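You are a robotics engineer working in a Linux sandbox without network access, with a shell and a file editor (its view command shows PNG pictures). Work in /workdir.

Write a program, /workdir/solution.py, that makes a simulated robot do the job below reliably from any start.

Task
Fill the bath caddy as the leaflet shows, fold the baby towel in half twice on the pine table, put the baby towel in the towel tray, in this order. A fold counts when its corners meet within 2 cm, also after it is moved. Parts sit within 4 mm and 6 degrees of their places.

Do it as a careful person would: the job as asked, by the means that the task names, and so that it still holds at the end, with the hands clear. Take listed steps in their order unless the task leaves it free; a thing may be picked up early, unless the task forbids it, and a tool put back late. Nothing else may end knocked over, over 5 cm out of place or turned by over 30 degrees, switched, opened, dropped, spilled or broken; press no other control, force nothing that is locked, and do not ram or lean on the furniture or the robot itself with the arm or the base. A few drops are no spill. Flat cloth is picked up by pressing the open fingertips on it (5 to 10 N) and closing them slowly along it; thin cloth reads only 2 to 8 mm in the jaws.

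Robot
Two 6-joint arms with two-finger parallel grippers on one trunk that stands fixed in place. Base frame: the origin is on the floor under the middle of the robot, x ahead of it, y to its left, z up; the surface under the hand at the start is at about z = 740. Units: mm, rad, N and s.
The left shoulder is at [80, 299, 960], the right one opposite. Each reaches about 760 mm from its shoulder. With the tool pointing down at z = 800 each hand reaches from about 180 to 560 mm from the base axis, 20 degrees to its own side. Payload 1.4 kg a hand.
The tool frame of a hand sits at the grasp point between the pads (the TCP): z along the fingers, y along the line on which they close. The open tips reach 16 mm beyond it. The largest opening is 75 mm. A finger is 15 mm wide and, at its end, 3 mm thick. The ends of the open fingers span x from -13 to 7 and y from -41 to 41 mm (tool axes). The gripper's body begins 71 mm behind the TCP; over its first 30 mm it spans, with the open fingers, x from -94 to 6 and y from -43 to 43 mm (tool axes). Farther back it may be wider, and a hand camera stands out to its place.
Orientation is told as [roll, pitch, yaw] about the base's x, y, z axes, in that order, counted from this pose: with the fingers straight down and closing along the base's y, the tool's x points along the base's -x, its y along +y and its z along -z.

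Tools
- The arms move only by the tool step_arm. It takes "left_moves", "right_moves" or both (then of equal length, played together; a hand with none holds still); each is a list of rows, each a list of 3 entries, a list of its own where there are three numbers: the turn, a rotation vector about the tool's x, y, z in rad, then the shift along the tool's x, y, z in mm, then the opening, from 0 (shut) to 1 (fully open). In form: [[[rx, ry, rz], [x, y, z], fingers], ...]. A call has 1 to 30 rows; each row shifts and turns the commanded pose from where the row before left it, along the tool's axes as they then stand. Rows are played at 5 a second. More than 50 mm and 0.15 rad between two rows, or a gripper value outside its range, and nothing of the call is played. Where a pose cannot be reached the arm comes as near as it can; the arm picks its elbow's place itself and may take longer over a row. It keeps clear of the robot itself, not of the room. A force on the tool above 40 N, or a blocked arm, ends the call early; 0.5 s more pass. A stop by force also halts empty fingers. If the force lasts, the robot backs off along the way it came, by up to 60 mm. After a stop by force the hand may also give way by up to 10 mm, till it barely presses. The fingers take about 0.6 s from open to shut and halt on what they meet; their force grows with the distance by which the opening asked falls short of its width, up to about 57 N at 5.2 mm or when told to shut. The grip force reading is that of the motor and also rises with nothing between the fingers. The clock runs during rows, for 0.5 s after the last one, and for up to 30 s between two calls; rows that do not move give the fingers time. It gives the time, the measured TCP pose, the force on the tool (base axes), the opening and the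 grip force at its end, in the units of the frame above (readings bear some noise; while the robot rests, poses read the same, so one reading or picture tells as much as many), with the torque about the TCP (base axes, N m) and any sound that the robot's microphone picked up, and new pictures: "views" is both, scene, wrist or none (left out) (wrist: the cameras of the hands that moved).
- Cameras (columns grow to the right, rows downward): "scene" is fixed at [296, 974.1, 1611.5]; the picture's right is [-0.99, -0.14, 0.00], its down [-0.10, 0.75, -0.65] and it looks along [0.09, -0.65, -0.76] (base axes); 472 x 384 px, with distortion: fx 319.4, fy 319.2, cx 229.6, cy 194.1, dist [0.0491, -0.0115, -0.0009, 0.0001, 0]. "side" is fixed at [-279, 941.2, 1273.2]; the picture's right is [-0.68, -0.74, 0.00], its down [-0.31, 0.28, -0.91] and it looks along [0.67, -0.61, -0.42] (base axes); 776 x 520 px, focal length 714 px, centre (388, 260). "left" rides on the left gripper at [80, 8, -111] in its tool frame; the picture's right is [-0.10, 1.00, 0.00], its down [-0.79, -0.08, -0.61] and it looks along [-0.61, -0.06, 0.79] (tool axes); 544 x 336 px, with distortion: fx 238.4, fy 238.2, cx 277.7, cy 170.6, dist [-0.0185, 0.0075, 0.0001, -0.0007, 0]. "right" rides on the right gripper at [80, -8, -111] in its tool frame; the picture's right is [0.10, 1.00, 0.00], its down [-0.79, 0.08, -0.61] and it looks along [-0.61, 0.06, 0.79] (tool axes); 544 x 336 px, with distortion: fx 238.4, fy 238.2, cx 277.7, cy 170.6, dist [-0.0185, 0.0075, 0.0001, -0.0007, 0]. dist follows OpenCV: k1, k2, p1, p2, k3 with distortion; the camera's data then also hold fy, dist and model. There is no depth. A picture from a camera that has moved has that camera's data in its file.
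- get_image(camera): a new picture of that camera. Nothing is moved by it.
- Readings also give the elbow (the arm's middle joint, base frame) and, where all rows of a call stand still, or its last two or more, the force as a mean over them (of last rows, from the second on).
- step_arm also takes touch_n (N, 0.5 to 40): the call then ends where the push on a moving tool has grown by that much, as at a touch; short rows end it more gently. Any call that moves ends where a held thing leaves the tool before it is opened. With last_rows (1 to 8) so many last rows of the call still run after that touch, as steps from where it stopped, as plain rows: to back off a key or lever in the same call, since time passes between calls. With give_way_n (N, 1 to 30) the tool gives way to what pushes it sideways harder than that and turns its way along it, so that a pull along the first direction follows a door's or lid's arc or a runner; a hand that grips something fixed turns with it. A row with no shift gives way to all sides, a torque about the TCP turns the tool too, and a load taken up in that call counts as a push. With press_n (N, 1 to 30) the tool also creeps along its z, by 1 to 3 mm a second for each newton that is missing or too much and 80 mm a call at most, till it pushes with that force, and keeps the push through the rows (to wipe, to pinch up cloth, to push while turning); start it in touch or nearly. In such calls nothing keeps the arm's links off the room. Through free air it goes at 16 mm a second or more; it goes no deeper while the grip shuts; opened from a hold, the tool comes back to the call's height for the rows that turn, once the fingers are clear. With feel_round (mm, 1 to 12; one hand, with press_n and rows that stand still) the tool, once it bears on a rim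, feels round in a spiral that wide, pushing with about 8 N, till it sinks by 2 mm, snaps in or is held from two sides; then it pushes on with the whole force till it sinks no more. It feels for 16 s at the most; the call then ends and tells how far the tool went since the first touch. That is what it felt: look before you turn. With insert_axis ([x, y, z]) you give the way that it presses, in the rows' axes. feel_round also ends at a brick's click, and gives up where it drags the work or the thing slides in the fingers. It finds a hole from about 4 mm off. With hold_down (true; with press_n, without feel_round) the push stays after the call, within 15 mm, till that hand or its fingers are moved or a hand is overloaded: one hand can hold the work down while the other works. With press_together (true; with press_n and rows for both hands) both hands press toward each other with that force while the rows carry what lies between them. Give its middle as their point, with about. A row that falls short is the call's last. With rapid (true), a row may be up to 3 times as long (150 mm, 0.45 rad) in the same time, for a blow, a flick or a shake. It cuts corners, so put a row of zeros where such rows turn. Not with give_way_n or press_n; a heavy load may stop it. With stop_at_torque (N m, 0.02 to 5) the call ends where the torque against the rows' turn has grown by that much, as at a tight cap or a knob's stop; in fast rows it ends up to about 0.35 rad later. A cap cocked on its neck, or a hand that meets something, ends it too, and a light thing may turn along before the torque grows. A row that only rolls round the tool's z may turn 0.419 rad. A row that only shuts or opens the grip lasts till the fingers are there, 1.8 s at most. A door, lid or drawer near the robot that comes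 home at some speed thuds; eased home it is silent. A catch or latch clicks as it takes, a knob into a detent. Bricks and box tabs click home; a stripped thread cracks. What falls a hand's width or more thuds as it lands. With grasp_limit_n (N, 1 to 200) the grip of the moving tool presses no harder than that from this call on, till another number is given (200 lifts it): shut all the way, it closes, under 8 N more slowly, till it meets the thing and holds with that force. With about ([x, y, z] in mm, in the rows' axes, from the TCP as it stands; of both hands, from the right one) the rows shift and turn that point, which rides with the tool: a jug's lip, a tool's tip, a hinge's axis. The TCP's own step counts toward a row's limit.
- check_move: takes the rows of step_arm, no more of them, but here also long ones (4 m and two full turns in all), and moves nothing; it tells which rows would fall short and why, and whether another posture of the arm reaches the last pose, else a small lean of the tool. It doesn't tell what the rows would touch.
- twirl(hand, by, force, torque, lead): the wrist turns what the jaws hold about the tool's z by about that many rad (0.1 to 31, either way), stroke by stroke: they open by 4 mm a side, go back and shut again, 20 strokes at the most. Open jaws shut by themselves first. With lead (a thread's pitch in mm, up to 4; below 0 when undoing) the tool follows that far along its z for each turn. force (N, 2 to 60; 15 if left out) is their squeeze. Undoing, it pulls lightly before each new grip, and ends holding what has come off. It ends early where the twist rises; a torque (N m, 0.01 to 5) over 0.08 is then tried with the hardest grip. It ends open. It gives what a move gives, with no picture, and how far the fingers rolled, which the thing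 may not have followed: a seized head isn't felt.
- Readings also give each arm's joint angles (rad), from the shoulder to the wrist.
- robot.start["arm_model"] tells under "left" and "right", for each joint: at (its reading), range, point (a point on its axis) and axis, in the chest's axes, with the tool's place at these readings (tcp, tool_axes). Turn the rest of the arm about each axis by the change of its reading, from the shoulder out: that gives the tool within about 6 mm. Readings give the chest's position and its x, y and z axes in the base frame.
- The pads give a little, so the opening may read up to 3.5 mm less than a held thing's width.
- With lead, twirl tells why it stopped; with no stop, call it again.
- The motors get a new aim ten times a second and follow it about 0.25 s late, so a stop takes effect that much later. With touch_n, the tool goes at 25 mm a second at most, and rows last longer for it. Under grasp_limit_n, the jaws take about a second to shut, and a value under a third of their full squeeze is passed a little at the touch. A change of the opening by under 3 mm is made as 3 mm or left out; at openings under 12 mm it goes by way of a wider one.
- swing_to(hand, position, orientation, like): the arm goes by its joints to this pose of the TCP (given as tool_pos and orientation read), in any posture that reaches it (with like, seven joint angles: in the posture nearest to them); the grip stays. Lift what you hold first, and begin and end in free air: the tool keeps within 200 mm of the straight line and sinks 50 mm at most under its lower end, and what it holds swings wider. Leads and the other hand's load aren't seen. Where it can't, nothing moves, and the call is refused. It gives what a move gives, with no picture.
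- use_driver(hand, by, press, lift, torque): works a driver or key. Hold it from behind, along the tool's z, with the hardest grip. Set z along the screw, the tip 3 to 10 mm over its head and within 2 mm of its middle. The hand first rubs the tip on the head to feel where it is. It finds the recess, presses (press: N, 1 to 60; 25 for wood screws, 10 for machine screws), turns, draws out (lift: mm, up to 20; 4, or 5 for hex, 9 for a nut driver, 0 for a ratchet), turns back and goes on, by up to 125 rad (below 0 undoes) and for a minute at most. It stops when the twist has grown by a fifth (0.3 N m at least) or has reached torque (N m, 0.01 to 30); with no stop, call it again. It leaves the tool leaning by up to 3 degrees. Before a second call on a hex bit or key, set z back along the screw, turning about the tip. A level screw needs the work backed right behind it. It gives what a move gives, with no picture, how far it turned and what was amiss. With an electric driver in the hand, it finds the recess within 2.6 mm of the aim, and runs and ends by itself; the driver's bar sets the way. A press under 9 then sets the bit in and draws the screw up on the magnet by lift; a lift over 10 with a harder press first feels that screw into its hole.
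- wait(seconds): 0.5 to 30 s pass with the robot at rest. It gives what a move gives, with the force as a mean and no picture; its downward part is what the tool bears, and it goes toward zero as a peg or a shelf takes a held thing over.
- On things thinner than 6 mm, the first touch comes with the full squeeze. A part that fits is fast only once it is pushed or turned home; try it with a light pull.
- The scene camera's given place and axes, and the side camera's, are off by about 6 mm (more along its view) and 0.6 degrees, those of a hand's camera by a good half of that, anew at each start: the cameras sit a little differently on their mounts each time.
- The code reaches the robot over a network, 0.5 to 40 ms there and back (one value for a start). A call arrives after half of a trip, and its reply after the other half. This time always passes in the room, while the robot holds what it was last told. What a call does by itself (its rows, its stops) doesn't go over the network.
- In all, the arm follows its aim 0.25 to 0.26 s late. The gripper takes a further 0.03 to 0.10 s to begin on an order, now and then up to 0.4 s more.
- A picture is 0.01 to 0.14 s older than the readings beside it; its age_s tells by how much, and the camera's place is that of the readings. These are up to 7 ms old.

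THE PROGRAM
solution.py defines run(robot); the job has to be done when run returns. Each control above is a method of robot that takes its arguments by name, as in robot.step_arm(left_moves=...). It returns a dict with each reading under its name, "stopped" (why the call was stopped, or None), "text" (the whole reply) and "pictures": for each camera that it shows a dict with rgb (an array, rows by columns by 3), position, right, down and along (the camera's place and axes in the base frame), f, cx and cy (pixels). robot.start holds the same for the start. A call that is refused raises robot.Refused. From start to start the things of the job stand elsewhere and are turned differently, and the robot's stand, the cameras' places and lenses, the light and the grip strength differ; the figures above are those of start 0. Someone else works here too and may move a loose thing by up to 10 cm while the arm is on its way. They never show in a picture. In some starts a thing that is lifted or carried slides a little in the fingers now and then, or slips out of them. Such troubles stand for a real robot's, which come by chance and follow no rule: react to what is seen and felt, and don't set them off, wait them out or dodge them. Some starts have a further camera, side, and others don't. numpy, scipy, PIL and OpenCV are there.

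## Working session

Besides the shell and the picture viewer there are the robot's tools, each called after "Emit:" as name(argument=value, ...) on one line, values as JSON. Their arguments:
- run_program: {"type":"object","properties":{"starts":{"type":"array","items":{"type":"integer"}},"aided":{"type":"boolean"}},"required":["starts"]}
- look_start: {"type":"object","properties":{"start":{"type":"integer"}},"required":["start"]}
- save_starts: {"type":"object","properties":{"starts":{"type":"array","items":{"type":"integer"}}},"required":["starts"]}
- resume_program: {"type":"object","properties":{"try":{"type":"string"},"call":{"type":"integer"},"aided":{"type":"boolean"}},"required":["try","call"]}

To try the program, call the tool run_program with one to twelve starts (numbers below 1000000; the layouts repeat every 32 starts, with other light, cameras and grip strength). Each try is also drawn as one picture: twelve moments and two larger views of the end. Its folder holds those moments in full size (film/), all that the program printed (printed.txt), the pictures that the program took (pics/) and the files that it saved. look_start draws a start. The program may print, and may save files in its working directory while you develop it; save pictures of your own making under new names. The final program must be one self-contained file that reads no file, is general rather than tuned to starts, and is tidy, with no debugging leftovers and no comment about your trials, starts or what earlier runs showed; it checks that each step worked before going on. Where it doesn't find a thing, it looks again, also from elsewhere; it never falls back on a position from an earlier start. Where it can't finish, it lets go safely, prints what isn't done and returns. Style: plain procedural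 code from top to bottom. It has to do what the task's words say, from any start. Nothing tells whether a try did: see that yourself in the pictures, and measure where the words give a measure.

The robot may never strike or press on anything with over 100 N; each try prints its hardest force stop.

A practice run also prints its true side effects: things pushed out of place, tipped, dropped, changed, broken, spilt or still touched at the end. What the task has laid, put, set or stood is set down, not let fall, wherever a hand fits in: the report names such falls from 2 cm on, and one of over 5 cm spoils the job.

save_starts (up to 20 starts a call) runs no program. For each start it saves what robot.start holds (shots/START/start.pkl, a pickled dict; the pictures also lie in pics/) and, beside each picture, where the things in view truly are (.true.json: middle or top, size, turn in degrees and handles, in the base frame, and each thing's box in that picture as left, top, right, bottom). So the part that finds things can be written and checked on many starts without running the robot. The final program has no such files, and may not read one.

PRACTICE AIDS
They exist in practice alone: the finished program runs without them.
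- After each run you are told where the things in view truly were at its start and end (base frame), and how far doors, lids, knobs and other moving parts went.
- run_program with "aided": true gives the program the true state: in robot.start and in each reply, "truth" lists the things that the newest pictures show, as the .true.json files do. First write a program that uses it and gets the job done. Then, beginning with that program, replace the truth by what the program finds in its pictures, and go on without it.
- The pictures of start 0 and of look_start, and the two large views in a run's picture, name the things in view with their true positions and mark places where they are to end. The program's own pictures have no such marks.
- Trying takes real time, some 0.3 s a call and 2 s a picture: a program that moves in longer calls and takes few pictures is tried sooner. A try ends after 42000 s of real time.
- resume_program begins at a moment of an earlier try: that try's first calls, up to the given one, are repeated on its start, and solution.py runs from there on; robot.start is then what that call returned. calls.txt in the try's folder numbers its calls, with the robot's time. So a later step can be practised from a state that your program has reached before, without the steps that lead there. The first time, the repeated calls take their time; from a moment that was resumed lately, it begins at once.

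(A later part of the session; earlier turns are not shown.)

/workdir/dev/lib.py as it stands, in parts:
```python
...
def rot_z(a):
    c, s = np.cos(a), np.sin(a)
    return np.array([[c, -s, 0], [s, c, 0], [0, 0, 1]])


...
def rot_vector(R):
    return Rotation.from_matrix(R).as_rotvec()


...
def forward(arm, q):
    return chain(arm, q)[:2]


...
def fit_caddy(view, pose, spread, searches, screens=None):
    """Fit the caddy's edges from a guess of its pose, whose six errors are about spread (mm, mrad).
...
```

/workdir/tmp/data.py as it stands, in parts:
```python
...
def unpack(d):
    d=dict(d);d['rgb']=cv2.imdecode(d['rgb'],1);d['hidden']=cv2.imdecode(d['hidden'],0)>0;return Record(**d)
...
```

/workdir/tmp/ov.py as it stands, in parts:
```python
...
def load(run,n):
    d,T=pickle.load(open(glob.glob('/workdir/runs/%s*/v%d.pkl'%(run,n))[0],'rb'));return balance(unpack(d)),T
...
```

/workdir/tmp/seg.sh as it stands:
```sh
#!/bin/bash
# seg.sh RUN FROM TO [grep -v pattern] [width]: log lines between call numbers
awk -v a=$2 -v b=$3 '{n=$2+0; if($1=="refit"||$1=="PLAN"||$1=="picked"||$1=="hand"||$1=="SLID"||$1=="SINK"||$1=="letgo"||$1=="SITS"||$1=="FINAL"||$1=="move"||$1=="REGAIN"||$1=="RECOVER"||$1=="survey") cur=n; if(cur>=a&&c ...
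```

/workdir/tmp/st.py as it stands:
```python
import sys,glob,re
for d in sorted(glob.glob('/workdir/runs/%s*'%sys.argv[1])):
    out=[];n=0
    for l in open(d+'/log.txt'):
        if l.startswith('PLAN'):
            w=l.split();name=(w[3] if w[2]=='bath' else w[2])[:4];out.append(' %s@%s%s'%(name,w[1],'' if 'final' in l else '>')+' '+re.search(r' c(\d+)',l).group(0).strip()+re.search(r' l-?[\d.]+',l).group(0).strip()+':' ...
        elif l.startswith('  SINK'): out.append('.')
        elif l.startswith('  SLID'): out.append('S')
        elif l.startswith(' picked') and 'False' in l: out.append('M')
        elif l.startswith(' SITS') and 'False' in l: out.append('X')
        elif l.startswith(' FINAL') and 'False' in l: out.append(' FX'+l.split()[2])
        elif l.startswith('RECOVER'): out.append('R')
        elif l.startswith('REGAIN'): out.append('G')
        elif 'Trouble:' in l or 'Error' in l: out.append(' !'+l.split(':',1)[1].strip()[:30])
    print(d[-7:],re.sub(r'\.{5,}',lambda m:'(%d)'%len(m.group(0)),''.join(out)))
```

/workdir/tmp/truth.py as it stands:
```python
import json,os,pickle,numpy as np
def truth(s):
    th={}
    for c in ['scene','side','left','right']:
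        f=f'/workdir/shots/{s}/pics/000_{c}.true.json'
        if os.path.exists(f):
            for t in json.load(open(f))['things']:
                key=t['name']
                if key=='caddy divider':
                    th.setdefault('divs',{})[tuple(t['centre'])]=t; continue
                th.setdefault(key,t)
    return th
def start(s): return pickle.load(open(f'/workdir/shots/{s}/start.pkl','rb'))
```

```bash
cd /workdir && cp -r src src_051 && python3 tmp/st.py 051; grep -h FINAL runs/051_start{8,12,23,6,15,22,13}/log.txt | sed 's/array//g; s/  */ /g' | awk '{print}' | grep -i -E "duck|soap|jar|brush|therm" | cut -c1-150
```

```text
start11  firs@69 c3l0.3:. seco@111 c3l0.3:.. soap@160 c19l0.5:R soap@192> c18l-0.2:. soap@229 c4l0.4:(6)R soap@367 c6l0.7:M soap@391 c6l0.7:.R soap@453 c10l0.7:.. crea@509 c1l0.4:(7)R crea@632 c1l0.4:.X crea@675 c6l0.5:. duck@719 c5l0.2:.S.... foam@835 c1l0.7:(7)R foam@992 c5l0.6:. sham@1037 c2l0.9: !CAP
start12  firs@71 c2l0.1:. seco@118 c3l0.2:. soap@164 c2l0.0:.X !no way to grip the soap was fo crea@206 c1l0.1:. duck@249 c3l0.1:.. foam@313 c2l0.9:. sham@363 c3l0.9:. body@407 c2l0.7:. mass@454 c2l0.5:. hair@499 c12l-0.3:.X hair@538 c2l0.5: ther@555 c0l0.1:.
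start13  firs@68 c3l0.1:. seco@113 c3l0.0:. soap@156 c5l0.4:. crea@202 c1l0.0:. duck@243> c28l0.7:. duck@274 c3l0.2:. foam@317 c0l0.4:.... sham@383 c1l0.5:. body@425 c1l0.3:.. mass@476 c2l0.6:. hair@525 c0l0.1:. ther@564 c0l0.3:.
start15  firs@69 c4l0.4:. seco@112 c3l0.3:. body@152> c0l0.4:. soap@182> c15l0.7:. soap@211 c5l0.5:. crea@258 c1l0.0:. duck@302 c15l-0.1:. foam@347 c2l0.7:. sham@395 c0l0.2:. body@437 c1l0.4:. mass@480 c2l0.5:. hair@524 c9l0.0:.X hair@562 c1l0.2: ther@579 c0l0.0:.
start22  firs@68 c3l0.2:. seco@114 c3l0.2:. soap@162 c13l0.7:S. crea@203 c1l0.3:. duck@246> c12l-0.1:. duck@273 c4l0.2:.X duck@317 c11l0.3:.. foam@382 c0l0.0:. sham@423 c0l0.2:. body@468 c2l0.7:. mass@514 c2l0.8:. hair@557 c15l-0.3:.X hair@597 c4l0.5: ther@615 c0l0.2:.
start23  firs@68 c2l0.0:(29)R firs@345 c3l0.3:. seco@388 c2l0.0:. sham@432> c1l0.5:. soap@463> c14l0.7:. soap@494 c2l0.1:. crea@540 c1l0.3:. sham@584> c0l0.2:GR. sham@622> c0l0.2:. duck@652 c2l0.1:. foam@696 c1l0.6:. sham@742 c0l0.2:. body@785 c1l0.4:. mass@829 c0l0.1:. hair@872 c0l0.0:. ther@916 c0l0.1:.
_start6  firs@92 c2l0.0:. seco@139 c2l0.1:. soap@182 c2l0.0:. crea@223 c1l0.0:. duck@269 c6l0.2:. foam@315 c2l0.7:. sham@362 c2l0.7:. body@408 c2l0.8:. mass@453 c1l0.4:. hair@495 c11l-0.2:.X hair@537 c1l0.5: ther@556 c0l0.1:.
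_start8  body@69> c0l0.2:. firs@97 c4l1.0:.. seco@148 c4l0.5:.. soap@194> c20l0.0: soap@210 c12l0.8:.. crea@261> c22l1.0:. crea@295 c2l0.6:.X crea@341 c7l0.6:. duck@387 c4l0.4:.. foam@450 c3l1.0:... sham@531 c5l1.1:. body@584 c2l0.7:. mass@639 c2l0.8:. hair@682 c0l0.3:.. ther@733 c1l0.5:. FXsoap !no way to grip the soap was fo
 FINAL 794 soap False s0.81 n51 (([ 5.8, 3. , -0.5]), 179, 't0') TRUE off [7.1 2. 0.5] yaw -2 tilt 0
 FINAL 794 cream jar True s0.81 n192 (([1.8, 0.4, 2.1]), 107, 't0') TRUE off [ 1.6 1.1 -0.5] yaw 0 tilt 0
 FINAL 794 duck True s0.91 n174 (([-1.1, 1.7, 1. ]), 0, 't2') TRUE off [-0.7 3.4 -0.5] yaw 1 tilt 0
 FINAL 794 hairbrush True s0.77 n225 (([-0.5, -0.6, 1.6]), 0, 't0') TRUE off [-0.1 0.6 -0. ] yaw 0 tilt 0
 FINAL 794 thermometer True s0.75 n95 (([ 0.6, -1.3, -0.3]), 107, 't1') TRUE off [ 0.7 -0.9 0. ] yaw 0 tilt 1
 FINAL 981 soap True s0.90 n108 (([-1. , 0.3, -0.9]), -180, 't1') TRUE off [-1. 0. 0.5] yaw 0 tilt 0
 FINAL 981 cream jar True s0.75 n235 (([ 0.4, -0.4, 1.7]), 149, 't1') TRUE off [-0. -1. -0.5] yaw 0 tilt 0
 FINAL 981 duck True s0.85 n159 (([ 1.5, -1. , -0.4]), 1, 't1') TRUE off [ 2. -1. -0.5] yaw 1 tilt 0
 FINAL 981 hairbrush True s0.87 n143 (([0.2, 0.2, 1.2]), 0, 't0') TRUE off [ 0. 0. -0.] yaw 0 tilt 0
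 FINAL 981 thermometer True s0.80 n91 (([ 0.5, 0.8, -0.4]), 75, 't0') TRUE off [ 1. -0. 0.] yaw 0 tilt 0
 FINAL 619 soap None s1.00 n15 (([-0.3, -0.8, -0.5]), -179, 't0') TRUE off [ 1. -1.4 0.5] yaw 0 tilt 0
 FINAL 619 cream jar True s0.77 n84 (([ 0.8, -0.2, 1.2]), -13, 't1') TRUE off [ 1.4 -0.1 -0.5] yaw 0 tilt 0
 FINAL 619 duck True s0.94 n123 (([ 2.2, -1. , 0.5]), 0, 't1') TRUE off [ 2.1 -0.8 -0.5] yaw 1 tilt 0
 FINAL 619 hairbrush True s0.64 n128 (([-1.1, 1. , 1.2]), 3, 't0') TRUE off [-1.1 2.1 -0. ] yaw 2 tilt 0
 FINAL 619 thermometer True s0.74 n99 (([ 0.8, -0.1, 0.5]), 0, 't0') TRUE off [0.3 0.5 0. ] yaw 0 tilt 0
 FINAL 636 soap True s0.78 n42 (([ 0.4, 0.2, -0.1]), 179, 't0') TRUE off [ 1.5 -0.6 0.5] yaw 1 tilt 0
 FINAL 636 cream jar True s0.76 n129 (([1. , 0.1, 1.6]), 105, 't1') TRUE off [ 1.6 -0.8 -0.5] yaw 0 tilt 0
 FINAL 636 duck True s0.88 n122 (([ 1.2, -0.7, 0.8]), -1, 't1') TRUE off [ 1.7 -1. -0.5] yaw 0 tilt 0
 FINAL 636 hairbrush True s0.69 n107 (([ 2.6, -0.8, 0.6]), 2, 't3') TRUE off [ 1.8 0.5 -0. ] yaw 0 tilt 3
 FINAL 636 thermometer True s0.98 n43 (([-2.2, 0.9, 0.5]), 0, 't3') TRUE off [-2.5 1.9 0. ] yaw 0 tilt 3
 FINAL 672 soap None s0.00 n0 (([-1.2, 2.3, -0.2]), -179, 't0') TRUE off [-1.5 2.6 0.5] yaw 0 tilt 0
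 FINAL 672 cream jar True s0.83 n101 (([ 1.8, -0.2, 1.2]), -58, 't1') TRUE off [ 1.5 0.3 -0.5] yaw 0 tilt 0
 FINAL 672 duck True s0.94 n101 (([ 1.1, -1.4, 0.1]), -2, 't0') TRUE off [ 1.5 -1.1 -0.5] yaw -1 tilt 0
 FINAL 672 hairbrush True s0.50 n135 (([ 0.7, -0.1, 0.5]), -4, 't1') TRUE off [ 0.4 -0.1 -0. ] yaw -1 tilt 0
 FINAL 672 thermometer True s0.69 n109 (([ 1. , -1.1, -0.4]), -45, 't0') TRUE off [ 1.6 -1. 0. ] yaw 0 tilt 0
 FINAL 624 soap True s0.83 n109 (([ 0.4, -0.9, -0.1]), 179, 't0') TRUE off [-0.5 -1.4 0.5] yaw -1 tilt 0
 FINAL 624 cream jar True s0.82 n232 (([ 1.2, -0.4, 1.8]), -179, 't1') TRUE off [ 0.5 -0.7 -0.5] yaw 0 tilt 0
 FINAL 624 duck True s0.95 n169 (([-2.1, 1. , -0.2]), 2, 't0') TRUE off [-2.5 1. -0.5] yaw 2 tilt 0
 FINAL 624 hairbrush True s0.79 n164 (([-0.2, 0.9, 0.7]), -1, 't1') TRUE off [-0.6 0.9 -0. ] yaw 0 tilt 0
 FINAL 624 thermometer True s0.73 n102 (([ 0.2, -0.1, -0.1]), 106, 't0') TRUE off [-0.3 -0. 0. ] yaw 0 tilt 0
```

```bash
cd /workdir && tmp/seg.sh 051_start8 194 262; echo; tmp/seg.sh 051_start12 164 206; grep END runs/051_start12/log.txt | head -3
```

```text
 SITS 194 second divider True s0.98 n62 (([-0.8, -0.1, 0.3]), 180, 't0') TRUE off [0.6 1.8 0.] yaw 1 tilt 0
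== soap mark 194
PLAN 194 soap [430. 410. 740.] c20 (0, 0) l0.0 [435.4 397.2 743.6]
 refit 197 soap 0.84 s0.84 n62 e-2,-0,1 y-1 t0/0
 refit 200 soap 0.91 s0.91 n79 e-1,-0,2 y1 t0/0
 move 201 [-2. -1.2 -0.8]
 refit 203 soap 0.98 s0.98 n93 e-2,-0,1 y1 t0/0
 picked 207 True w 35.6 ['s1.00 n37'] [-0.4 0.4 -0.2]
 letgo 208 z -3.1 [-0.2, 1.9, 3.5]
PLAN 210 soap final c12 (0, 0) l0.8 [431.4 393.5 740.9]
 refit 213 soap 1.00 s1.00 n36 e2,-2,-1 y1 t0/0
 refit 216 soap 0.95 s0.95 n66 e0,-0,1 y1 t0/0
 move 217 [-2.1 -0.5 -0.6]
 refit 219 soap 0.73 s0.73 n76 e4,-2,1 y2 t0/0
 picked 223 True w 35.6 ['s0.00 n0'] [0. -2.8 0.]
 hand 226 ['s0.68 n58', 's0.72 n55'] e4,-2,0 y0 t1/0 d [0.4 -0.9 -0.6] [0.5 1.3 -3.] w 35.6
 hand 230 ['s0.83 n61'] e5,6,-0 y0 t4/5 d [0.9 -0.7 -0.5] [2.7 -21.5 -7.6] w 35.6
 hand 233 ['s0.89 n57'] e3,7,-1 y0 t4/5 d [1.1 -0.2 -0.7] [1.8 -18.4 -5.9] w 35.6
 move 237 [-1.2 1.3 -1.7]
 SINK 242 h 23.9 miss [-1.2 1.3 -1.7] at [0.9 -1.1] end [1.8 -1.]
 hand 245 ['s0.81 n56'] e5,7,-0 y1 t6/6 d [0.2 -1. -0.7] [1.6 -5.4 -5.6] w 35.6
 move 247 [-0.4 0.9 -2.9]
 SINK 257 h -0.3 miss [-0.4 0.9 -2.9] at [0.6 -1.7] end [0.6 -1.7]
 letgo 257 z 17.9 [0.4, -0.9, 1.8]
 SITS 261 soap None s0.00 n0 (([-0.7, 1.4, 15.9]), 180, 't4') TRUE off [7.1 2. 0.5] yaw -2 tilt 0
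== cream jar mark 261
PLAN 261 cream jar [430. 410. 740.] c22 (0, 4) l1.0 [514.4 816.1 740.1]

 SITS 164 second divider True s0.97 n50 (([0.5, 0.4, -0.2]), 0, 't1') TRUE off [-0. 0.7 0.] yaw 0 tilt 0
== soap mark 164
PLAN 164 soap final c2 (0, 0) l0.0 [269.4 673.2 740.2]
 refit 167 soap 1.00 s1.00 n60 e-4,-0,-0 y0 t0/0
 refit 170 soap 0.97 s0.97 n76 e-4,0,1 y0 t0/0
 move 171 [-1.3 0.6 -1.5]
 refit 173 soap 0.94 s0.94 n88 e-3,0,0 y1 t0/0
 picked 177 True w 35.5 ['s1.00 n50'] [-0.2 1.3 -0.1]
 hand 180 ['s0.98 n54'] e-3,-1,1 y0 t1/0 d [0.1 0. -0.1] [-2.9 2.2 -0.9] w 35.5
 hand 183 ['s0.81 n53'] e-0,1,-0 y0 t1/1 d [0.1 0.1 -0.1] [0.5 1.9 0.1] w 35.5
 hand 186 ['s0.80 n49'] e0,3,-0 y0 t0/1 d [0.1 0.1 -0.1] [0.6 1. -0.4] w 35.5
 SINK 202 h 2.0 miss [0.6 -0.3 1.6] at [-1.3 0.1] end [-1.3 0.1]
 letgo 202 z 1.9 [-3.9, -1.0, 4.7]
 SITS 206 soap False s0.78 n38 (([-2.6, 3.9, -0.1]), 179, 't0') TRUE off [-1.1 2.7 0.5] yaw 0 tilt 0
n.py", line 1633, in g
 r=f(*a,**k)
 File "solution.py", line 1538, in fill_in
 moved, plan = next_move(arm, world, thing)
 ~~~~~~~~~^^^^^^^^^^^^^^^^^^^
 File "solution.py", line 1633, in g
 r=f(*a,**k)
 File "solution.py", line 1133, in next_move
 raise Trouble("no way to grip the " + thing.name + " was found")
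<run_path>.Trouble: no way to grip the soap was found

== cream jar mark 206
PLAN 206 cream jar final c1 (0, 3) l0.1 [336.9 519.7 742.2]
END first divider True TRUE off [-0.1  1.1  0. ] yaw 0 tilt 0
END second divider True TRUE off [-0.   0.7  0. ] yaw 0 tilt 0
END soap False TRUE off [-1.1  2.7  0.5] yaw 0 tilt 0
```

```bash
cd /workdir && tmp/seg.sh 051_start11 160 510 "^ caddy\|^ refit" 130
```

```text
 SITS 160 second divider True s1.00 n67 (([-0.2, -1.4, -0.2]), 179, 't0') TRUE off [1. -1. 0.] yaw 0 tilt 1
== soap mark 160
PLAN 160 soap final c19 (1, 6) l0.5 [547.8 560.7 739.9]
 move 170 [-0.9 -0.2 -2.7]
RECOVER 172 soap a pose is out of reach [569.8 536.3 795.9] [([548.0, 559.0, 752.0], 0, 12.0)]
survey 192 [('soap', 'e-1,0,-2 y0 t0/0'), ('cream', 'e-3,-3,-0 t0/0'), ('duck', 'e-1,-1,-0 y-0 t0/0'), ('bath ', 'e-2,-2,1 t0/0'),
PLAN 192 soap [445. 320. 740.] c18 (1, 18) l-0.2 [544.8 559.5 738.7]
 move 206 [-3.3 0.9 -3.1]
 picked 209 True w 51.4 ['s1.00 n45'] [0.2 -3.5 0.1]
 hand 212 ['s1.00 n60'] e24,-7,6 y-1 t0/1 d [0.2 -0.1 -0.3] [0.1 2.6 -1.7] w 51.4
 hand 216 ['s0.99 n73'] e-0,-2,3 y0 t0/1 d [0.1 0.1 -0.1] [1.1 2.9 -2.3] w 51.4
 hand 219 ['s0.99 n73'] e-2,-3,1 y0 t0/1 d [0.1 0. -0.1] [1. 2.7 -2.5] w 51.4
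 SINK 227 h 3.8 miss [1. -0.9 0.9] at [-2.3 0.6] end [-2.3 0.4]
 letgo 227 z -2.2 [-4.7, -2.2, 4.4]
PLAN 229 soap final c4 (0, 12) l0.4 [442.7 320.4 741.8]
 move 236 [-0.7 -1.5 -1.8]
 picked 243 True w 35.6 ['s0.96 n25'] [0.8 -2.2 0.5]
 hand 246 ['s1.00 n45'] e1,-1,1 y-0 t1/0 d [0.1 0.5 -0.3] [0.6 5.5 0.5] w 35.6
 hand 250 ['s1.00 n57'] e15,-5,3 y-0 t1/1 d [0.2 0.5 0.4] [0.6 16.5 1.] w 35.6
 hand 253 ['s0.98 n57'] e13,-4,2 y-0 t1/0 d [0.2 0.5 0.4] [2.3 18.2 -0.5] w 35.6
 SINK 270 h 2.5 miss [-0.1 1.3 0.6] at [2.6 0.8] end [2.6 0.8]
 hand 273 ['s1.00 n59'] e17,-7,4 y-1 t0/2 d [0.2 0.5 0.5] [1.1 20.7 1.3] w 35.6
 SINK 284 h 28.4 miss [-0.2 -0. -0.8] at [-1.3 -0.] end [1. -0.1]
 hand 287 ['s0.93 n57'] e19,-7,4 y-1 t0/2 d [0.2 0.4 0.4] [2.6 18.6 -0.1] w 35.6
 move 291 [1.9 2.4 7.8]
 SINK 299 h 39.1 miss [-0.2 1.1 -1.] at [0.5 -1.4] end [1.2 -1.1]
 hand 302 ['s0.93 n58'] e20,-9,4 y-1 t0/2 d [0.2 0.3 0.5] [0.8 17.6 0.8] w 35.6
 AIM [0.4 3.6 -2.7] 1
 move 306 [3.8 -0.2 7.5]
 move 308 [1. -0.3 -2.1]
 SINK 313 h 44.4 miss [1. -0.3 -2.1] at [0. 0.9] end [0.3 -0.1]
 hand 316 ['s0.97 n59'] e21,-8,5 y-1 t1/2 d [0.3 0.4 0.4] [3. 15.8 0.6] w 35.6
 AIM [0.1 5.2 -4.5] 2
 move 318 [-0. -0. -2.7]
 SINK 324 h 36.0 miss [-0. -0. -2.7] at [0. 1.2] end [0.2 0.5]
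 hand 327 ['s0.97 n59'] e21,-9,4 y-1 t1/2 d [0.3 0.5 0.5] [2. 16.1 1.2] w 35.6
 AIM [0.2 -0.6 -0.7] 3
 hand 331 ['s0.97 n58'] e20,-9,4 y-1 t2/2 d [0.3 0.5 0.4] [1.2 14.8 1.5] w 35.6
 hand 335 ['s1.00 n45'] e1,-1,0 y0 t1/0 d [0.2 0.5 -0.4] [-0.1 3.4 0.9] w 35.6
 hand 338 ['s0.98 n45'] e1,-1,0 y0 t1/2 d [0.2 0.6 -0.3] [-0.3 5.2 1.2] w 35.6
 SINK 345 h 1.9 miss [-0.3 1.4 -0.7] at [-0.1 -0.9] end [-0.1 -0.9]
 letgo 345 z -4.0 [-0.8, -0.6, 4.9]
RECOVER 347 soap the hand did not get to its goal [420.5 334.8 819.4] [([445.0, 322.0, 752.0], 0, 151.0)]
survey 367 [('soap', 'e-3,2,-1 y1 t0/0'), ('cream', 'e-1,-4,0 t0/0'), ('duck', 'e-5,1,1 y0 t0/0'), ('bath ', 'e-7,-4,1 t1/0'), ('s
PLAN 367 soap final c6 (0, 12) l0.7 [442.1 323.7 739.2]
 picked 374 False w 51.6 ['s0.08 n57'] None
survey 391 [('soap', 'e2,-3,-1 y5 t0/0'), ('cream', 'e-3,-3,0 t0/0'), ('duck', 'e-4,-1,1 y0 t0/0'), ('bath ', 'e-9,-4,2 t1/0'), ('
PLAN 391 soap final c6 (0, 12) l0.7 [386.8 265.2 739.7]
 move 398 [-2.4 -0.6 -1.2]
 picked 405 True w 35.6 ['s0.00 n0'] [0. -2.5 0.]
 hand 408 ['s0.98 n46'] e1,-2,1 y1 t1/1 d [-1. 0.3 -0.9] [-0.2 -2. -0.5] w 35.6
 hand 413 ['s0.91 n56'] e11,-3,3 y-0 t8/8 d [-1.4 -0.1 -0.9] [1.2 12. 2.8] w 35.6
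 hand 417 ['s0.86 n56'] e13,-4,3 y-0 t7/6 d [-1.4 -0.2 -1.] [3.1 14.4 0.2] w 35.6
 hand 421 ['s0.85 n48'] e2,-2,1 y1 t0/0 d [-0.9 0.3 -0.7] [0.5 -0.1 -0.2] w 35.6
 hand 424 ['s0.95 n49'] e1,-2,1 y0 t1/1 d [-1. 0.1 -0.9] [0.8 -0.9 -0.6] w 35.6
 SINK 431 h 2.6 miss [-1. 0.8 -1.1] at [1. 0.1] end [3.7 -0.]
 letgo 431 z -3.7 [-1.6, 0.3, 6.6]
RECOVER 433 soap the hand did not get to its goal [350.1 288.2 813.5] [([390.0, 269.0, 752.0], 0, 153.0)]
survey 453 [('soap', 'e-4,-3,-1 y-0 t0/0'), ('cream', 'e-3,-3,0 t0/0'), ('duck', 'e-4,-0,1 y0 t0/0'), ('bath ', 'e-9,-4,2 t1/0'), 
PLAN 453 soap final c10 (0, 12) l0.7 [386.3 266.4 739.8]
 picked 466 True w 35.6 ['s0.00 n0'] [0. -0.8 0.]
 hand 469 ['s0.91 n45'] e2,-0,1 y2 t1/1 d [-0.1 0.4 -0.4] [0.8 -1.5 -0.2] w 35.6
 hand 474 ['s0.83 n53'] e10,-5,3 y1 t9/8 d [-0.5 0.4 -0.6] [2.4 13.9 0.5] w 35.6
 SINK 488 h 1.0 miss [-0.6 -1.1 0.9] at [1.6 1.7] end [1.6 1.7]
 hand 491 ['s0.87 n52'] e13,-5,4 y0 t7/6 d [-0.5 0.2 -0.4] [3.2 14.7 0.1] w 35.6
 SINK 505 h 0.4 miss [-0.3 -0.2 -0.6] at [-1. 0.8] end [-1. 0.8]
 letgo 505 z 13.1 [-7.6, -0.7, 2.3]
 SITS 509 soap None s1.00 n20 (([-3. , -1.3, 11.]), 0, 't7') TRUE off [-0. -3. 0.5] yaw 1 tilt 0
== cream jar mark 509
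PLAN 509 cream jar final c1 (0, 2) l0.4 [345.5 339.4 740.7]
```

```bash
cd /workdir && cat tmp/data.py | head -60; head -c 1500 runs/051_start11/calls.txt; ls runs/051_start11 | grep -v "^v\|^state" ; python3 - <<'E'
import pickle,glob,sys,numpy as np
sys.path.insert(0,'dev');sys.path.insert(0,'tmp')
np.set_printoptions(precision=1,suppress=True)
for d in sorted(glob.glob('runs/05[01]_*')):
    f=sorted(glob.glob(d+'/state*.pkl'))[0];a,w=pickle.load(open(f,'rb'));print(d[5:],a[0]['shift'],a[0]['offsets']*1e3)
E
```

```text
import sys,pickle,glob,json,cv2,numpy as np,os
sys.path[:0]=['/workdir/tmp','/workdir/dev']
from lib import *
from truth import truth,start
np.set_printoptions(precision=2,suppress=True,linewidth=200)
NAME={'yellow':'bath foam bottle','blue':'shampoo bottle','pink':'body milk bottle','green':'massage oil bottle','soap':'baby soap','jar':'cream jar','duck':'little duck','brush':'baby hairbrush','thermometer':'bath thermometer'}
def unpack(d):
    d=dict(d);d['rgb']=cv2.imdecode(d['rgb'],1);d['hidden']=cv2.imdecode(d['hidden'],0)>0;return Record(**d)
def pack(v):
    d={k:x for k,x in vars(v).items() if k in('rgb','hidden','p','R','focal','centre','dist','tool','angles')};d['rgb']=cv2.imencode('.png',v.rgb)[1];d['hidden']=cv2.imencode('.png',v.hidden.astype(np.uint8))[1];return d
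def pose_of(t,name=''):
    R=rot_z(np.radians(t['yaw']));p=np.array([*t['centre'][:2],t['foot_top_z'][0]],float)
    if 'hairbrush' in t['name']: p-=R[:,0]*3
    return p,R
def poses(s):
    T=truth(s%32);o={k:pose_of(T[n]) for k,n in NAME.items() if n in T}
    for i,d in enumerate(T['divs'].values()): o['divider%d'%i]=pose_of(d)
    o['caddy']=pose_of(T['bath caddy']);return o
def pic(f):
    j=json.load(open(f[:-4]+'.json'));j['rgb']=cv2.imread(f)[...,::-1];return view_of(j)
def hand_views(s):
    f='/workdir/tmp/hv%d.pkl'%s
    if not os.path.exists(f):
        d='/workdir/runs/044_start%d'%s;st=pickle.load(open(glob.glob(d+'/state*.pkl')[0],'rb'));L=Record(**st[0][0]);cad=st[1];out=[]
        for g in sorted(glob.glob(d+'/pics/*_left.png'))[1:10]:
            v=pic(g);v.hidden=gripper_mask(v.rgb);R=v.R@L.given_mount[1].T;p=v.p-R@L.given_mount[0]
            q=inverse(L,p+L.shift,R)
            if q is None: continue
            p,R=forward(L,q+L.offsets);v.p,v.R=p+R@L.mount[0],R@L.mount[1];v.tool=(p,R)
            (pc,Rc),sh,n,_=fit_caddy(v,cad,[4,4,4,8,8,8],(8,6,4,2,2))
            if sh>.7:
                T=cad[1]@Rc.T;v.p,v.R=cad[0]+T@(v.p-pc),T@v.R;out.append(pack(v))
        V=pickle.load(open(d+'/views.pkl','rb'))[0];out+=[V[k] for k in V if k[0]=='s']
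        pickle.dump(out,open(f,'wb'))
    return [unpack(d) for d in pickle.load(open(f,'rb'))]
STARTS=[34,35,38,40,43,44,16,18,52,53,60,31]
1 3.4 s step_arm
2 6.5 s step_arm
3 7.5 s wait
4 7.5 s get_image
5 11.2 s step_arm
6 12.2 s wait
7 12.2 s get_image
8 15.2 s step_arm
9 16.2 s wait
10 16.2 s get_image
11 19.6 s step_arm
12 20.6 s wait
13 20.6 s get_image
14 23.6 s step_arm
15 24.6 s wait
16 24.6 s get_image
17 28.4 s step_arm
18 29.4 s wait
19 29.4 s get_image
20 33.6 s step_arm
21 34.6 s wait
22 34.7 s get_image
23 38.0 s step_arm
24 39.1 s wait
25 39.1 s get_image
26 42.1 s step_arm
27 43.1 s wait
28 43.2 s get_image
29 49.8 s step_arm
30 54.3 s step_arm
31 55.3 s wait
32 55.4 s get_image
33 57.7 s step_arm
34 58.7 s wait
35 58.7 s get_image
36 61.1 s step_arm
37 62.1 s wait
38 62.1 s get_image
39 64.6 s step_arm
40 65.6 s wait
41 65.6 s get_image
42 68.9 s step_arm
43 69.9 s wait
44 69.9 s get_image
45 73.0 s step_arm
46 74.1 s wait
47 74.1 s get_image
48 76.9 s step_arm
49 77.9 s wait
50 77.9 s get_image
51 84.7 s step_arm
52 85.8 s step_arm
53 90.6 s step_arm
54 91.7 s step_arm
55 92.7 s wait
56 92.7 s get_image
57 96.9 s step_arm
58 98.0 s step_arm
59 99.0 s wait
60 99.1 s get_image
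61 101.2 s step_arm
62 102.4 s step_arm
63 103.4 s wait
64 103.4 s get_image
65 106.8 s step_arm
66 107.9 s step_arm
67 108.9 s wait
68 108.9 s get_image
69 122.0 s get_image
70 126.4 s step_arm
71 127.4 s wait
72 127.4 s get_image
73 129.3 s step_arm
74 130.4 s wait
75 130.4 s get_image
76 133.5 s step_arm
77 134.5 s wait
78 134.5 s get_image
79 137.7 s step_arm
80 139.0 s step_arm
81 140.0 s wait
82 140.0 s get_image
83 1calls.txt
film
film.png
land.txt
log.txt
pics
printed.txt
solution.py
050_start10 [-6.4 -3.6  4.6] [ -0.3   5.    2.  -33.   -9.3  51.2]
050_start11 [23.  -5.5 -3.3] [ -0.4  -5.5   4.6  94.7 -24.1  42.6]
050_start12 [ 4.  -0.6 -1.1] [ -0.6  -0.1  -1.1  19.3 -24.  -72.2]
050_start23 [-11.8  -0.2   2.4] [  1.1 -11.3   1.  -44.8  -8.  -35.5]
050_start35 [-2.6 -2.5  3.2] [ -0.7   2.4  -0.6 -11.3 -27.9 -42.2]
050_start6 [-0.8  2.2  0.8] [ -0.4  -1.5  -0.1  -1.6  -5.3 -70.5]
050_start8 [-5.6 -0.8  6.8] [ -0.4   4.    6.6 -36.2  -8.   -7.9]
050_start9 [13.9 -1.   2.1] [ 0.1 -6.9 19.8 33.2  4.8 41. ]
051_start11 [23.7 -5.7 -3. ] [ -0.6  -7.3   7.2  94.8 -24.9  43.9]
051_start12 [ 3.  -0.4 -1.6] [ -1.    2.9  -6.5  21.2 -23.  -71.2]
051_start13 [11.7  0.6  3.1] [  0.3  -0.3   7.6  38.6  -6.  -38.1]
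051_start15 [-9.8 -0.3 -1.3] [  0.5  -2.8  -2.3 -36.2 -10.9 -39.3]
051_start22 [3.6 1.8 2.3] [  0.2  -3.    7.6   5.6   5.5 -23.7]
051_start23 [-10.3  -0.2   6.2] [ -0.1  -4.1  10.7 -57.4  -9.  -29.8]
051_start6 [-1.1  2.2  0.2] [  0.1  -2.3  -2.7   1.6  -5.1 -72.3]
051_start8 [-4.9 -0.8  8.5] [ -0.3   6.6  11.2 -42.3  -7.8  -8.4]
```

```bash
cd /workdir/tmp && cat > f1.py <<'E'
from data import *
import re
import matplotlib;matplotlib.use('Agg');import matplotlib.pyplot as plt
rows=[]
for d in sorted(glob.glob('/workdir/runs/05[01]_*')):
    a,w=pickle.load(open(sorted(glob.glob(d+'/state*.pkl'))[0],'rb'));L=Record(**a[0])
    for l in open(d+'/log.txt'):
        m=re.match(r'  (hand|refit) (\d+) .*s(\d\.\d+) n\d+.* e(-?\d+),(-?\d+),(-?\d+)',l)
        if m and float(m[3])>.6 and os.path.exists(d+'/v%s.pkl'%m[2]):
            v=pickle.load(open(d+'/v%s.pkl'%m[2],'rb'))[0];q=v['angles'];e=np.array([float(m[k]) for k in(4,5,6)])
            if np.abs(e).max()<35: rows.append((d[-11:],q,e,L.shift,L.offsets,v['tool']))
pickle.dump(rows,open('f1.pkl','wb'));print(len(rows))
E
python3 f1.py 2>&1 | tail -2; python3 -c "import matplotlib" 
```

```text
    ^^^^^^^^^^^^^^^^^
ModuleNotFoundError: No module named 'matplotlib'Traceback (most recent call last):
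  File "<string>", line 1, in <module>
    import matplotlib
ModuleNotFoundError: No module named 'matplotlib'
```

```bash
cd /workdir/tmp && sed -i '/matplotlib/d' f1.py && python3 f1.py && cat > f2.py <<'E'
from data import *
rows=pickle.load(open('f1.pkl','rb'));np.set_printoptions(precision=1)
for s in sorted({r[0] for r in rows}):
    R=[r for r in rows if r[0]==s];sh=R[0][3]
    if np.linalg.norm(sh)<9: continue
    o=[]
    for lo,hi in[(.3,.6),(.6,.7),(.7,.8),(.8,.9),(.9,1),(1,1.1),(1.1,1.2),(1.2,1.4),(1.4,3)]:
        E=[r[2] for r in R if lo<=r[1][2]<hi]
        if E: o.append('%.1f:%s(%d)'%(lo,np.median(E,0).astype(int).tolist(),len(E)))
    print(s,sh,' '.join(o).replace(', ',','))
E
python3 f2.py
```

```text
1478
/050_start9 [13.9 -1.   2.1] 0.6:[6,1,2](1) 0.8:[1,0,1](1) 0.9:[2,1,1](2) 1.0:[3,0,1](11) 1.1:[3,-1,1](5) 1.2:[3,1,1](23) 1.4:[1,0,0](38)
/051_start8 [-4.9 -0.8  8.5] 0.3:[5,6,0](2) 0.6:[3,7,-1](1) 0.7:[5,0,0](1) 0.8:[3,3,1](2) 0.9:[4,4,2](3) 1.0:[2,1,0](8) 1.1:[3,2,1](13) 1.2:[3,1,1](12) 1.4:[2,1,1](43)
050_start11 [23.  -5.5 -3.3] 0.6:[19,-2,5](5) 0.7:[14,-3,5](6) 0.8:[11,-4,8](8) 0.9:[9,-3,2](6) 1.0:[7,0,2](16) 1.1:[6,0,1](10) 1.2:[6,6,0](76) 1.4:[1,0,0](35)
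050_start23 [-11.8  -0.2   2.4] 0.7:[-1,-2,3](1) 1.0:[2,0,4](2) 1.1:[-1,3,0](4) 1.2:[-1,4,3](9) 1.4:[0,0,0](29)
051_start11 [23.7 -5.7 -3. ] 0.3:[21,-8,4](7) 0.6:[18,-7,4](7) 0.7:[14,-4,3](4) 0.8:[13,-5,3](5) 0.9:[10,-3,3](4) 1.0:[6,-2,3](8) 1.1:[5,-1,4](15) 1.2:[1,2,2](15) 1.4:[0,-1,1](48)
051_start13 [11.7  0.6  3.1] 0.3:[7,4,4](1) 0.6:[3,5,5](1) 0.7:[2,1,-1](1) 0.8:[1,0,1](2) 0.9:[3,3,1](3) 1.0:[2,0,0](6) 1.1:[2,0,1](8) 1.2:[2,1,0](19) 1.4:[0,1,0](33)
051_start15 [-9.8 -0.3 -1.3] 0.6:[0,3,3](1) 0.8:[-1,5,2](2) 0.9:[-1,3,2](2) 1.0:[-2,5,3](3) 1.1:[-1,4,2](7) 1.2:[-1,3,3](22) 1.4:[-1,1,0](44)
051_start23 [-10.3  -0.2   6.2] 0.7:[6,3,2](2) 0.8:[0,-1,1](2) 0.9:[0,3,3](2) 1.0:[0,0,1](4) 1.1:[0,1,1](11) 1.2:[1,0,1](21) 1.4:[1,0,0](61)
```

```bash
cd /workdir/tmp && cat > f3.py <<'E'
from data import *
out=[]
for d in sorted(glob.glob('/workdir/runs/05[01]_*'))[int(sys.argv[1])::2]:
    a,w=pickle.load(open(sorted(glob.glob(d+'/state*.pkl'))[0],'rb'));L=Record(**a[0]);last=None
    for f in sorted(glob.glob(d+'/v*.pkl'),key=lambda f:int(f.split('/v')[-1][:-4])):
        n=int(f.split('/v')[-1][:-4]);v,T=pickle.load(open(f,'rb'));c=[t for t in T if t['name']=='bath caddy']
        if not c or 30<n<56: continue
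        q=v['angles']
        if last is not None and np.abs(q-last).max()<.03: continue
        v=unpack(v);cp=(np.array([*c[0]['centre'][:2],740.]),rot_z(np.radians(c[0]['yaw'])))
        if np.linalg.norm(w.caddy[0]-cp[0])<6: cp=w.caddy
        p,R=forward(L,q+L.offsets);v.p,v.R=p+R@L.mount[0],R@L.mount[1]
        fits=[fit_caddy(v,(cp[0]+L.shift*k,cp[1]),[8,8,6,20,20,20],(12,8,6,4,2,2)) for k in((0,.7) if q[2]<1.1 else (0,))]
        fit=max(fits,key=lambda f:f[1]*f[2])
        if fit[1]>.6 and fit[2]>90: out.append((d[-11:],n,q,v.p,v.R,fit[0],fit[3],cp,L.shift,L.offsets,L.mount,L.given_mount));last=q
pickle.dump(out,open('f3_%s.pkl'%sys.argv[1],'wb'));print(len(out))
E
(python3 f3.py 0 & python3 f3.py 1; wait); cat > f4.py <<'E'
from data import *
np.set_printoptions(precision=1)
D=pickle.load(open('f3_0.pkl','rb'))+pickle.load(open('f3_1.pkl','rb'))
R=[r for r in D if r[0].endswith(sys.argv[1])];R.sort(key=lambda r:r[2][2])
for r in R[:int(sys.argv[2])*int(sys.argv[3]):int(sys.argv[3])]:
    s,n,q,p,Rv,fit,inf,cp=r[:8];print(s[:3],n,np.round(q*100).astype(int),fit[0]-cp[0],rot_vector(fit[1]@cp[1].T)*1e3)
E
python3 f4.py start11 30 2
```

```text
667
660
051 835 [  -5  119   51  138  -22 -172] [ 16.5 -14.4   5. ] [  2.6  -2.9 -22.1]
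051 331 [  20  120   52  120  -40 -139] [ 17.3 -11.6   4.1] [  7.5  -7.3 -19.3]
051 287 [  21  117   61  118  -40 -138] [ 15.1 -10.4   4.2] [  5.6  -7.6 -18.9]
051 811 [  -2  113   64  129  -22 -171] [ 13.1 -11.8   4.1] [  2.8   0.6 -19.6]
051 273 [  22  115   68  114  -40 -138] [ 13.5 -10.8   4.5] [  6.9  -6.1 -21.5]
051 250 [  24  107   74  115  -37 -137] [11.2 -8.3  3.7] [  4.4  -4.6 -17.5]
051 742 [   0  105   77  125  -20 -160] [ 10.4 -11.3   3.2] [  0.    0.2 -20.4]
051 745 [   1  105   82  119  -20 -161] [ 9.6 -8.3  2.8] [  0.2  -0.4 -11.1]
051 491 [  16  109   84  103  -56 -143] [ 9.4 -8.   3.2] [  6.1  -3.2 -16.4]
051 417 [  17  109   87  100  -57 -143] [ 9.5 -6.4  2.4] [  6.2  -4.6 -11.6]
050 470 [ -13  100   92  107  -47 -146] [ 7.4 -7.6  3.3] [ -1.4  -2.  -12.5]
051 1019 [26 96 92 55  2 -6] [ 8.  -6.5  2.8] [ 4.9 -8.7 -9.9]
051 187 [ 74  61  94 113  15  28] [-2.3 -1.6 -0.2] [ 0.7  4.7 -6.1]
050 360 [ 74  60  94 111  15  27] [-1.7  1.1 -1.1] [ 3.3  1.7 -3.9]
050 233 [ 74  60  95 111  15  27] [-1.4  1.4 -1.4] [ 3.1  1.1 -5.1]
051 987 [ 74  61  95 111  15  28] [-2.6  0.7 -0.4] [ 4.6  2.1 -4.3]
051 474 [  19  102   95   98  -53 -142] [ 6.9 -7.6  2. ] [  4.   -1.2 -12.6]
051 386 [ 74  60  96 111  15  27] [-2.2 -0.1 -1.2] [ 3.5  3.5 -4.4]
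050 64 [ 73  60  96 111  15  27] [-2.   0.3 -1.2] [ 2.1  1.7 -4.7]
051 627 [ 74  59  96 110  15  27] [-1.3 -0.6 -1.6] [ 2.6 -0.  -5.5]
050 213 [ 74  60  96 111  16  27] [-0.8  1.2 -2.2] [ 3.2  0.3 -4.9]
051 362 [ 74  61  97 110  15  27] [-1.5 -0.7 -0.1] [ 2.8  1.4 -5.6]
051 64 [ 74  60  97 111  15  27] [-2.5  0.2 -1.5] [ 6.   1.8 -3.3]
050 534 [  4  97  98 101  51 131] [ 7.2 -5.7  2.5] [-7.9 -5.7 -6.9]
050 463 [ -16   99   99  101  -47 -150] [ 6.6 -5.1  2.2] [ 1.7 -3.8 -7.4]
051 692 [ 23  95 102  95  50 123] [ 5.2 -5.5  3.7] [-7.1 -6.3 -7.3]
050 88 [ 23  88 103  84   8  15] [ 5.5 -4.8  1.9] [ 1.6 -9.7 -7.9]
050 525 [  8  96 104  95  52 134] [ 6.2 -5.9  1.4] [ -7.2  -2.7 -10.6]
051 682 [ 30  87 107  97  51 123] [ 2.4 -3.8  1.6] [-4.3 -2.  -3.9]
050 282 [ 11  85 108  89 -30 -96] [ 4.2 -4.   1.1] [ -4.   -4.6 -14.8]
```

```bash
cd /workdir/tmp && cat > f5.py <<'E'
from data import *
np.set_printoptions(precision=0)
D=pickle.load(open('f3_0.pkl','rb'))+pickle.load(open('f3_1.pkl','rb'))
for st in sorted({r[0][3:] for r in D}):
    R=[r for r in D if r[0].endswith(st)];R.sort(key=lambda r:-r[2][1]);print(st,R[0][8],R[0][9]*1e3)
    for r in R[:24:6]:
        s,n,q,p,Rv,fit,inf,cp=r[:8];print('   ',s[:3],n,np.round(q*100).astype(int),fit[0]-cp[0],rot_vector(fit[1]@cp[1].T)*1e3)
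E
python3 f5.py | sed 's/\. / /g; s/\.\]/]/g'
```

```text
0_start6 [-1  2  1] [ -0  -1  -0  -2  -5 -70]
    /05 127 [ -1  95 106 115   0  17] [-0 -0  1] [3 6 1]
    /05 240 [ 15  89 117  99   2  33] [1 0 1] [ 5 -0  4]
    /05 228 [ 90  83 125  99   7  78] [ 0  2 -0] [13  3  0]
    /05 108 [ 80  79 135 101   1  68] [-0  1  0] [9 5 1]
0_start8 [-6 -1  7] [ -0   4   7 -36  -8  -8]
    /05 238 [ 27 121  61  90 -57 -81] [1 4 0] [ 5 -4 -6]
    /05 1964 [ 18  93 112  42   1   0] [2 1 1] [ -3 -10 -10]
    /05 125 [ 48  87 147   0  67  54] [1 1 2] [ 1 -5 -5]
    /05 81 [ 56  84 121  92   2  10] [-0  3 -1] [ 5 -2 -4]
0_start9 [14 -1  2] [ 0 -7 20 33  5 41]
    /05 164 [ 14  93 109 107  -1   6] [1 1 1] [4 2 2]
    /05 155 [ 13  89 102 118  -1   6] [-1  2  1] [ 7  7 -0]
    /05 290 [  35   83  112  114   -1 -102] [1 2 1] [ 4  8 -1]
    /05 614 [ 36  78 107 104   7  28] [2 3 1] [7 1 3]
1_start6 [-1  2  0] [  0  -2  -3   2  -5 -72]
    /05 122 [ -2  94 108 112   0  16] [1 0 1] [2 2 4]
    /05 161 [ 15  88 112 105   2  33] [1 2 1] [7 2 6]
    /05 182 [ 15  84 115 107   2  33] [1 1 1] [4 5 4]
    /05 110 [ 79  79 134 101   0  67] [ 0  2 -0] [11  6  1]
1_start8 [-5 -1  9] [ -0   7  11 -42  -8  -8]
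    /05 245 [ 28 126  57  89 -56 -80] [ 2  4 -1] [ 8 -4 -1]
    /05 616 [ 14  93 111  45 -17 -25] [1 2 0] [-1 -7 -1]
    /05 171 [ 27  89 121  64  28  54] [0 1 0] [-2 -2 -2]
    /05 207 [ 30  85 153  79   0 -56] [-2  1 -0] [ 3  3 -3]
_start10 [-6 -4  5] [ -0   5   2 -33  -9  51]
    050 179 [  54  101   99  118    0 -110] [1 0 1] [ 4  8 -3]
    050 93 [ 35  90 109 109   5  29] [ 1 -1  0] [ 0 -2 -1]
    050 120 [ 94  84 113 112   8  74] [ 3  0 -1] [ 6 -3 -5]
    050 139 [ 20  81 126 101   3  15] [0 1 1] [ 1 -3  1]
_start11 [24 -6 -3] [ -1  -7   7  95 -25  44]
    051 331 [  20  120   52  120  -40 -139] [ 17 -12   4] [  8  -7 -19]
    051 779 [  -3  114   64  129  -22 -169] [ 14 -13   5] [  4  -3 -21]
    051 253 [  24  108   81  107  -37 -138] [10 -7  2] [  7  -3 -13]
    051 413 [  18  102   93  100  -54 -142] [ 7 -6  2] [  4  -2 -11]
_start12 [ 3 -0 -2] [ -1   3  -7  21 -23 -71]
    051 134 [ 85 100 111  86  16  83] [1 1 0] [ 5 -6 -5]
    051 137 [ 85  96 103 100  16  83] [2 2 0] [ 2 -5  0]
    051 313 [  39   93  102  112   -7 -110] [0 0 1] [ 2 -2 -3]
    051 88 [ 75  88 117 101   8  74] [0 1 0] [ 6  2 -3]
_start13 [12  1  3] [  0  -0   8  39  -6 -38]
    051 445 [  5  96  46 146  26 109] [10  1  3] [ -2 -11   9]
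    051 98 [ 19  80 133  87   2  20] [ 0 -1 -0] [ 6 -3  2]
    051 113 [ 19  74 133  93   3  21] [-0 -0  0] [ 7 -1  0]
    051 202 [  15   70  148   86  -41 -139] [ 0 -0  0] [ 5  6 -2]
_start15 [-10  -0  -1] [  1  -3  -2 -36 -11 -39]
    051 125 [104  75 157  69  27 107] [0 2 0] [10  3  1]
    051 238 [  6  68 157  87  52 146] [-0 -1  1] [ 1  1 -3]
    051 118 [107  62 151  91  27 111] [ 0  2 -0] [ 9  5 -0]
    051 82 [101  57 190  49  35 102] [-0  2  1] [ 8  2 -1]
_start22 [4 2 2] [  0  -3   8   6   5 -24]
    051 333 [  29  105  108   92  -30 -128] [0 1 1] [11  2 -3]
    051 317 [  29   96   99  112  -22 -127] [1 0 1] [ 8  1 -4]
    051 137 [ 22  93 103  97   2  22] [0 1 1] [ 8  1 -1]
    051 162 [ 23  85 112  97   3  22] [0 1 1] [ 8  3 -1]
_start23 [-10  -0   6] [ -0  -4  11 -57  -9 -30]
    051 81 [ 76  90 133  96   1  94] [ 0  1 -0] [18 -1 -7]
    051 857 [-14  85 116 108   5  41] [-1 -2  1] [-6 -5 -3]
    050 130 [ 79  82 137 101   0  98] [ 7  2 -1] [19 -2 -1]
    051 306 [ 75  79 114 126   0  94] [-0  0  0] [15  4 -5]
_start35 [-3 -2  3] [ -1   2  -1 -11 -28 -42]
    050 137 [-20  99  99 116   3 -20] [ 1 -0 -0] [-0 -7  0]
    050 87 [ -4  90 102 123   3  -4] [-0 -0 -0] [ 3  2 -3]
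    050 506 [ -22   81  110  105  -50 -121] [ 2 -0 -0] [ 4 -2  0]
    050 175 [  14   75  143   96    2 -143] [-0  0 -0] [ 2  9 -3]
```

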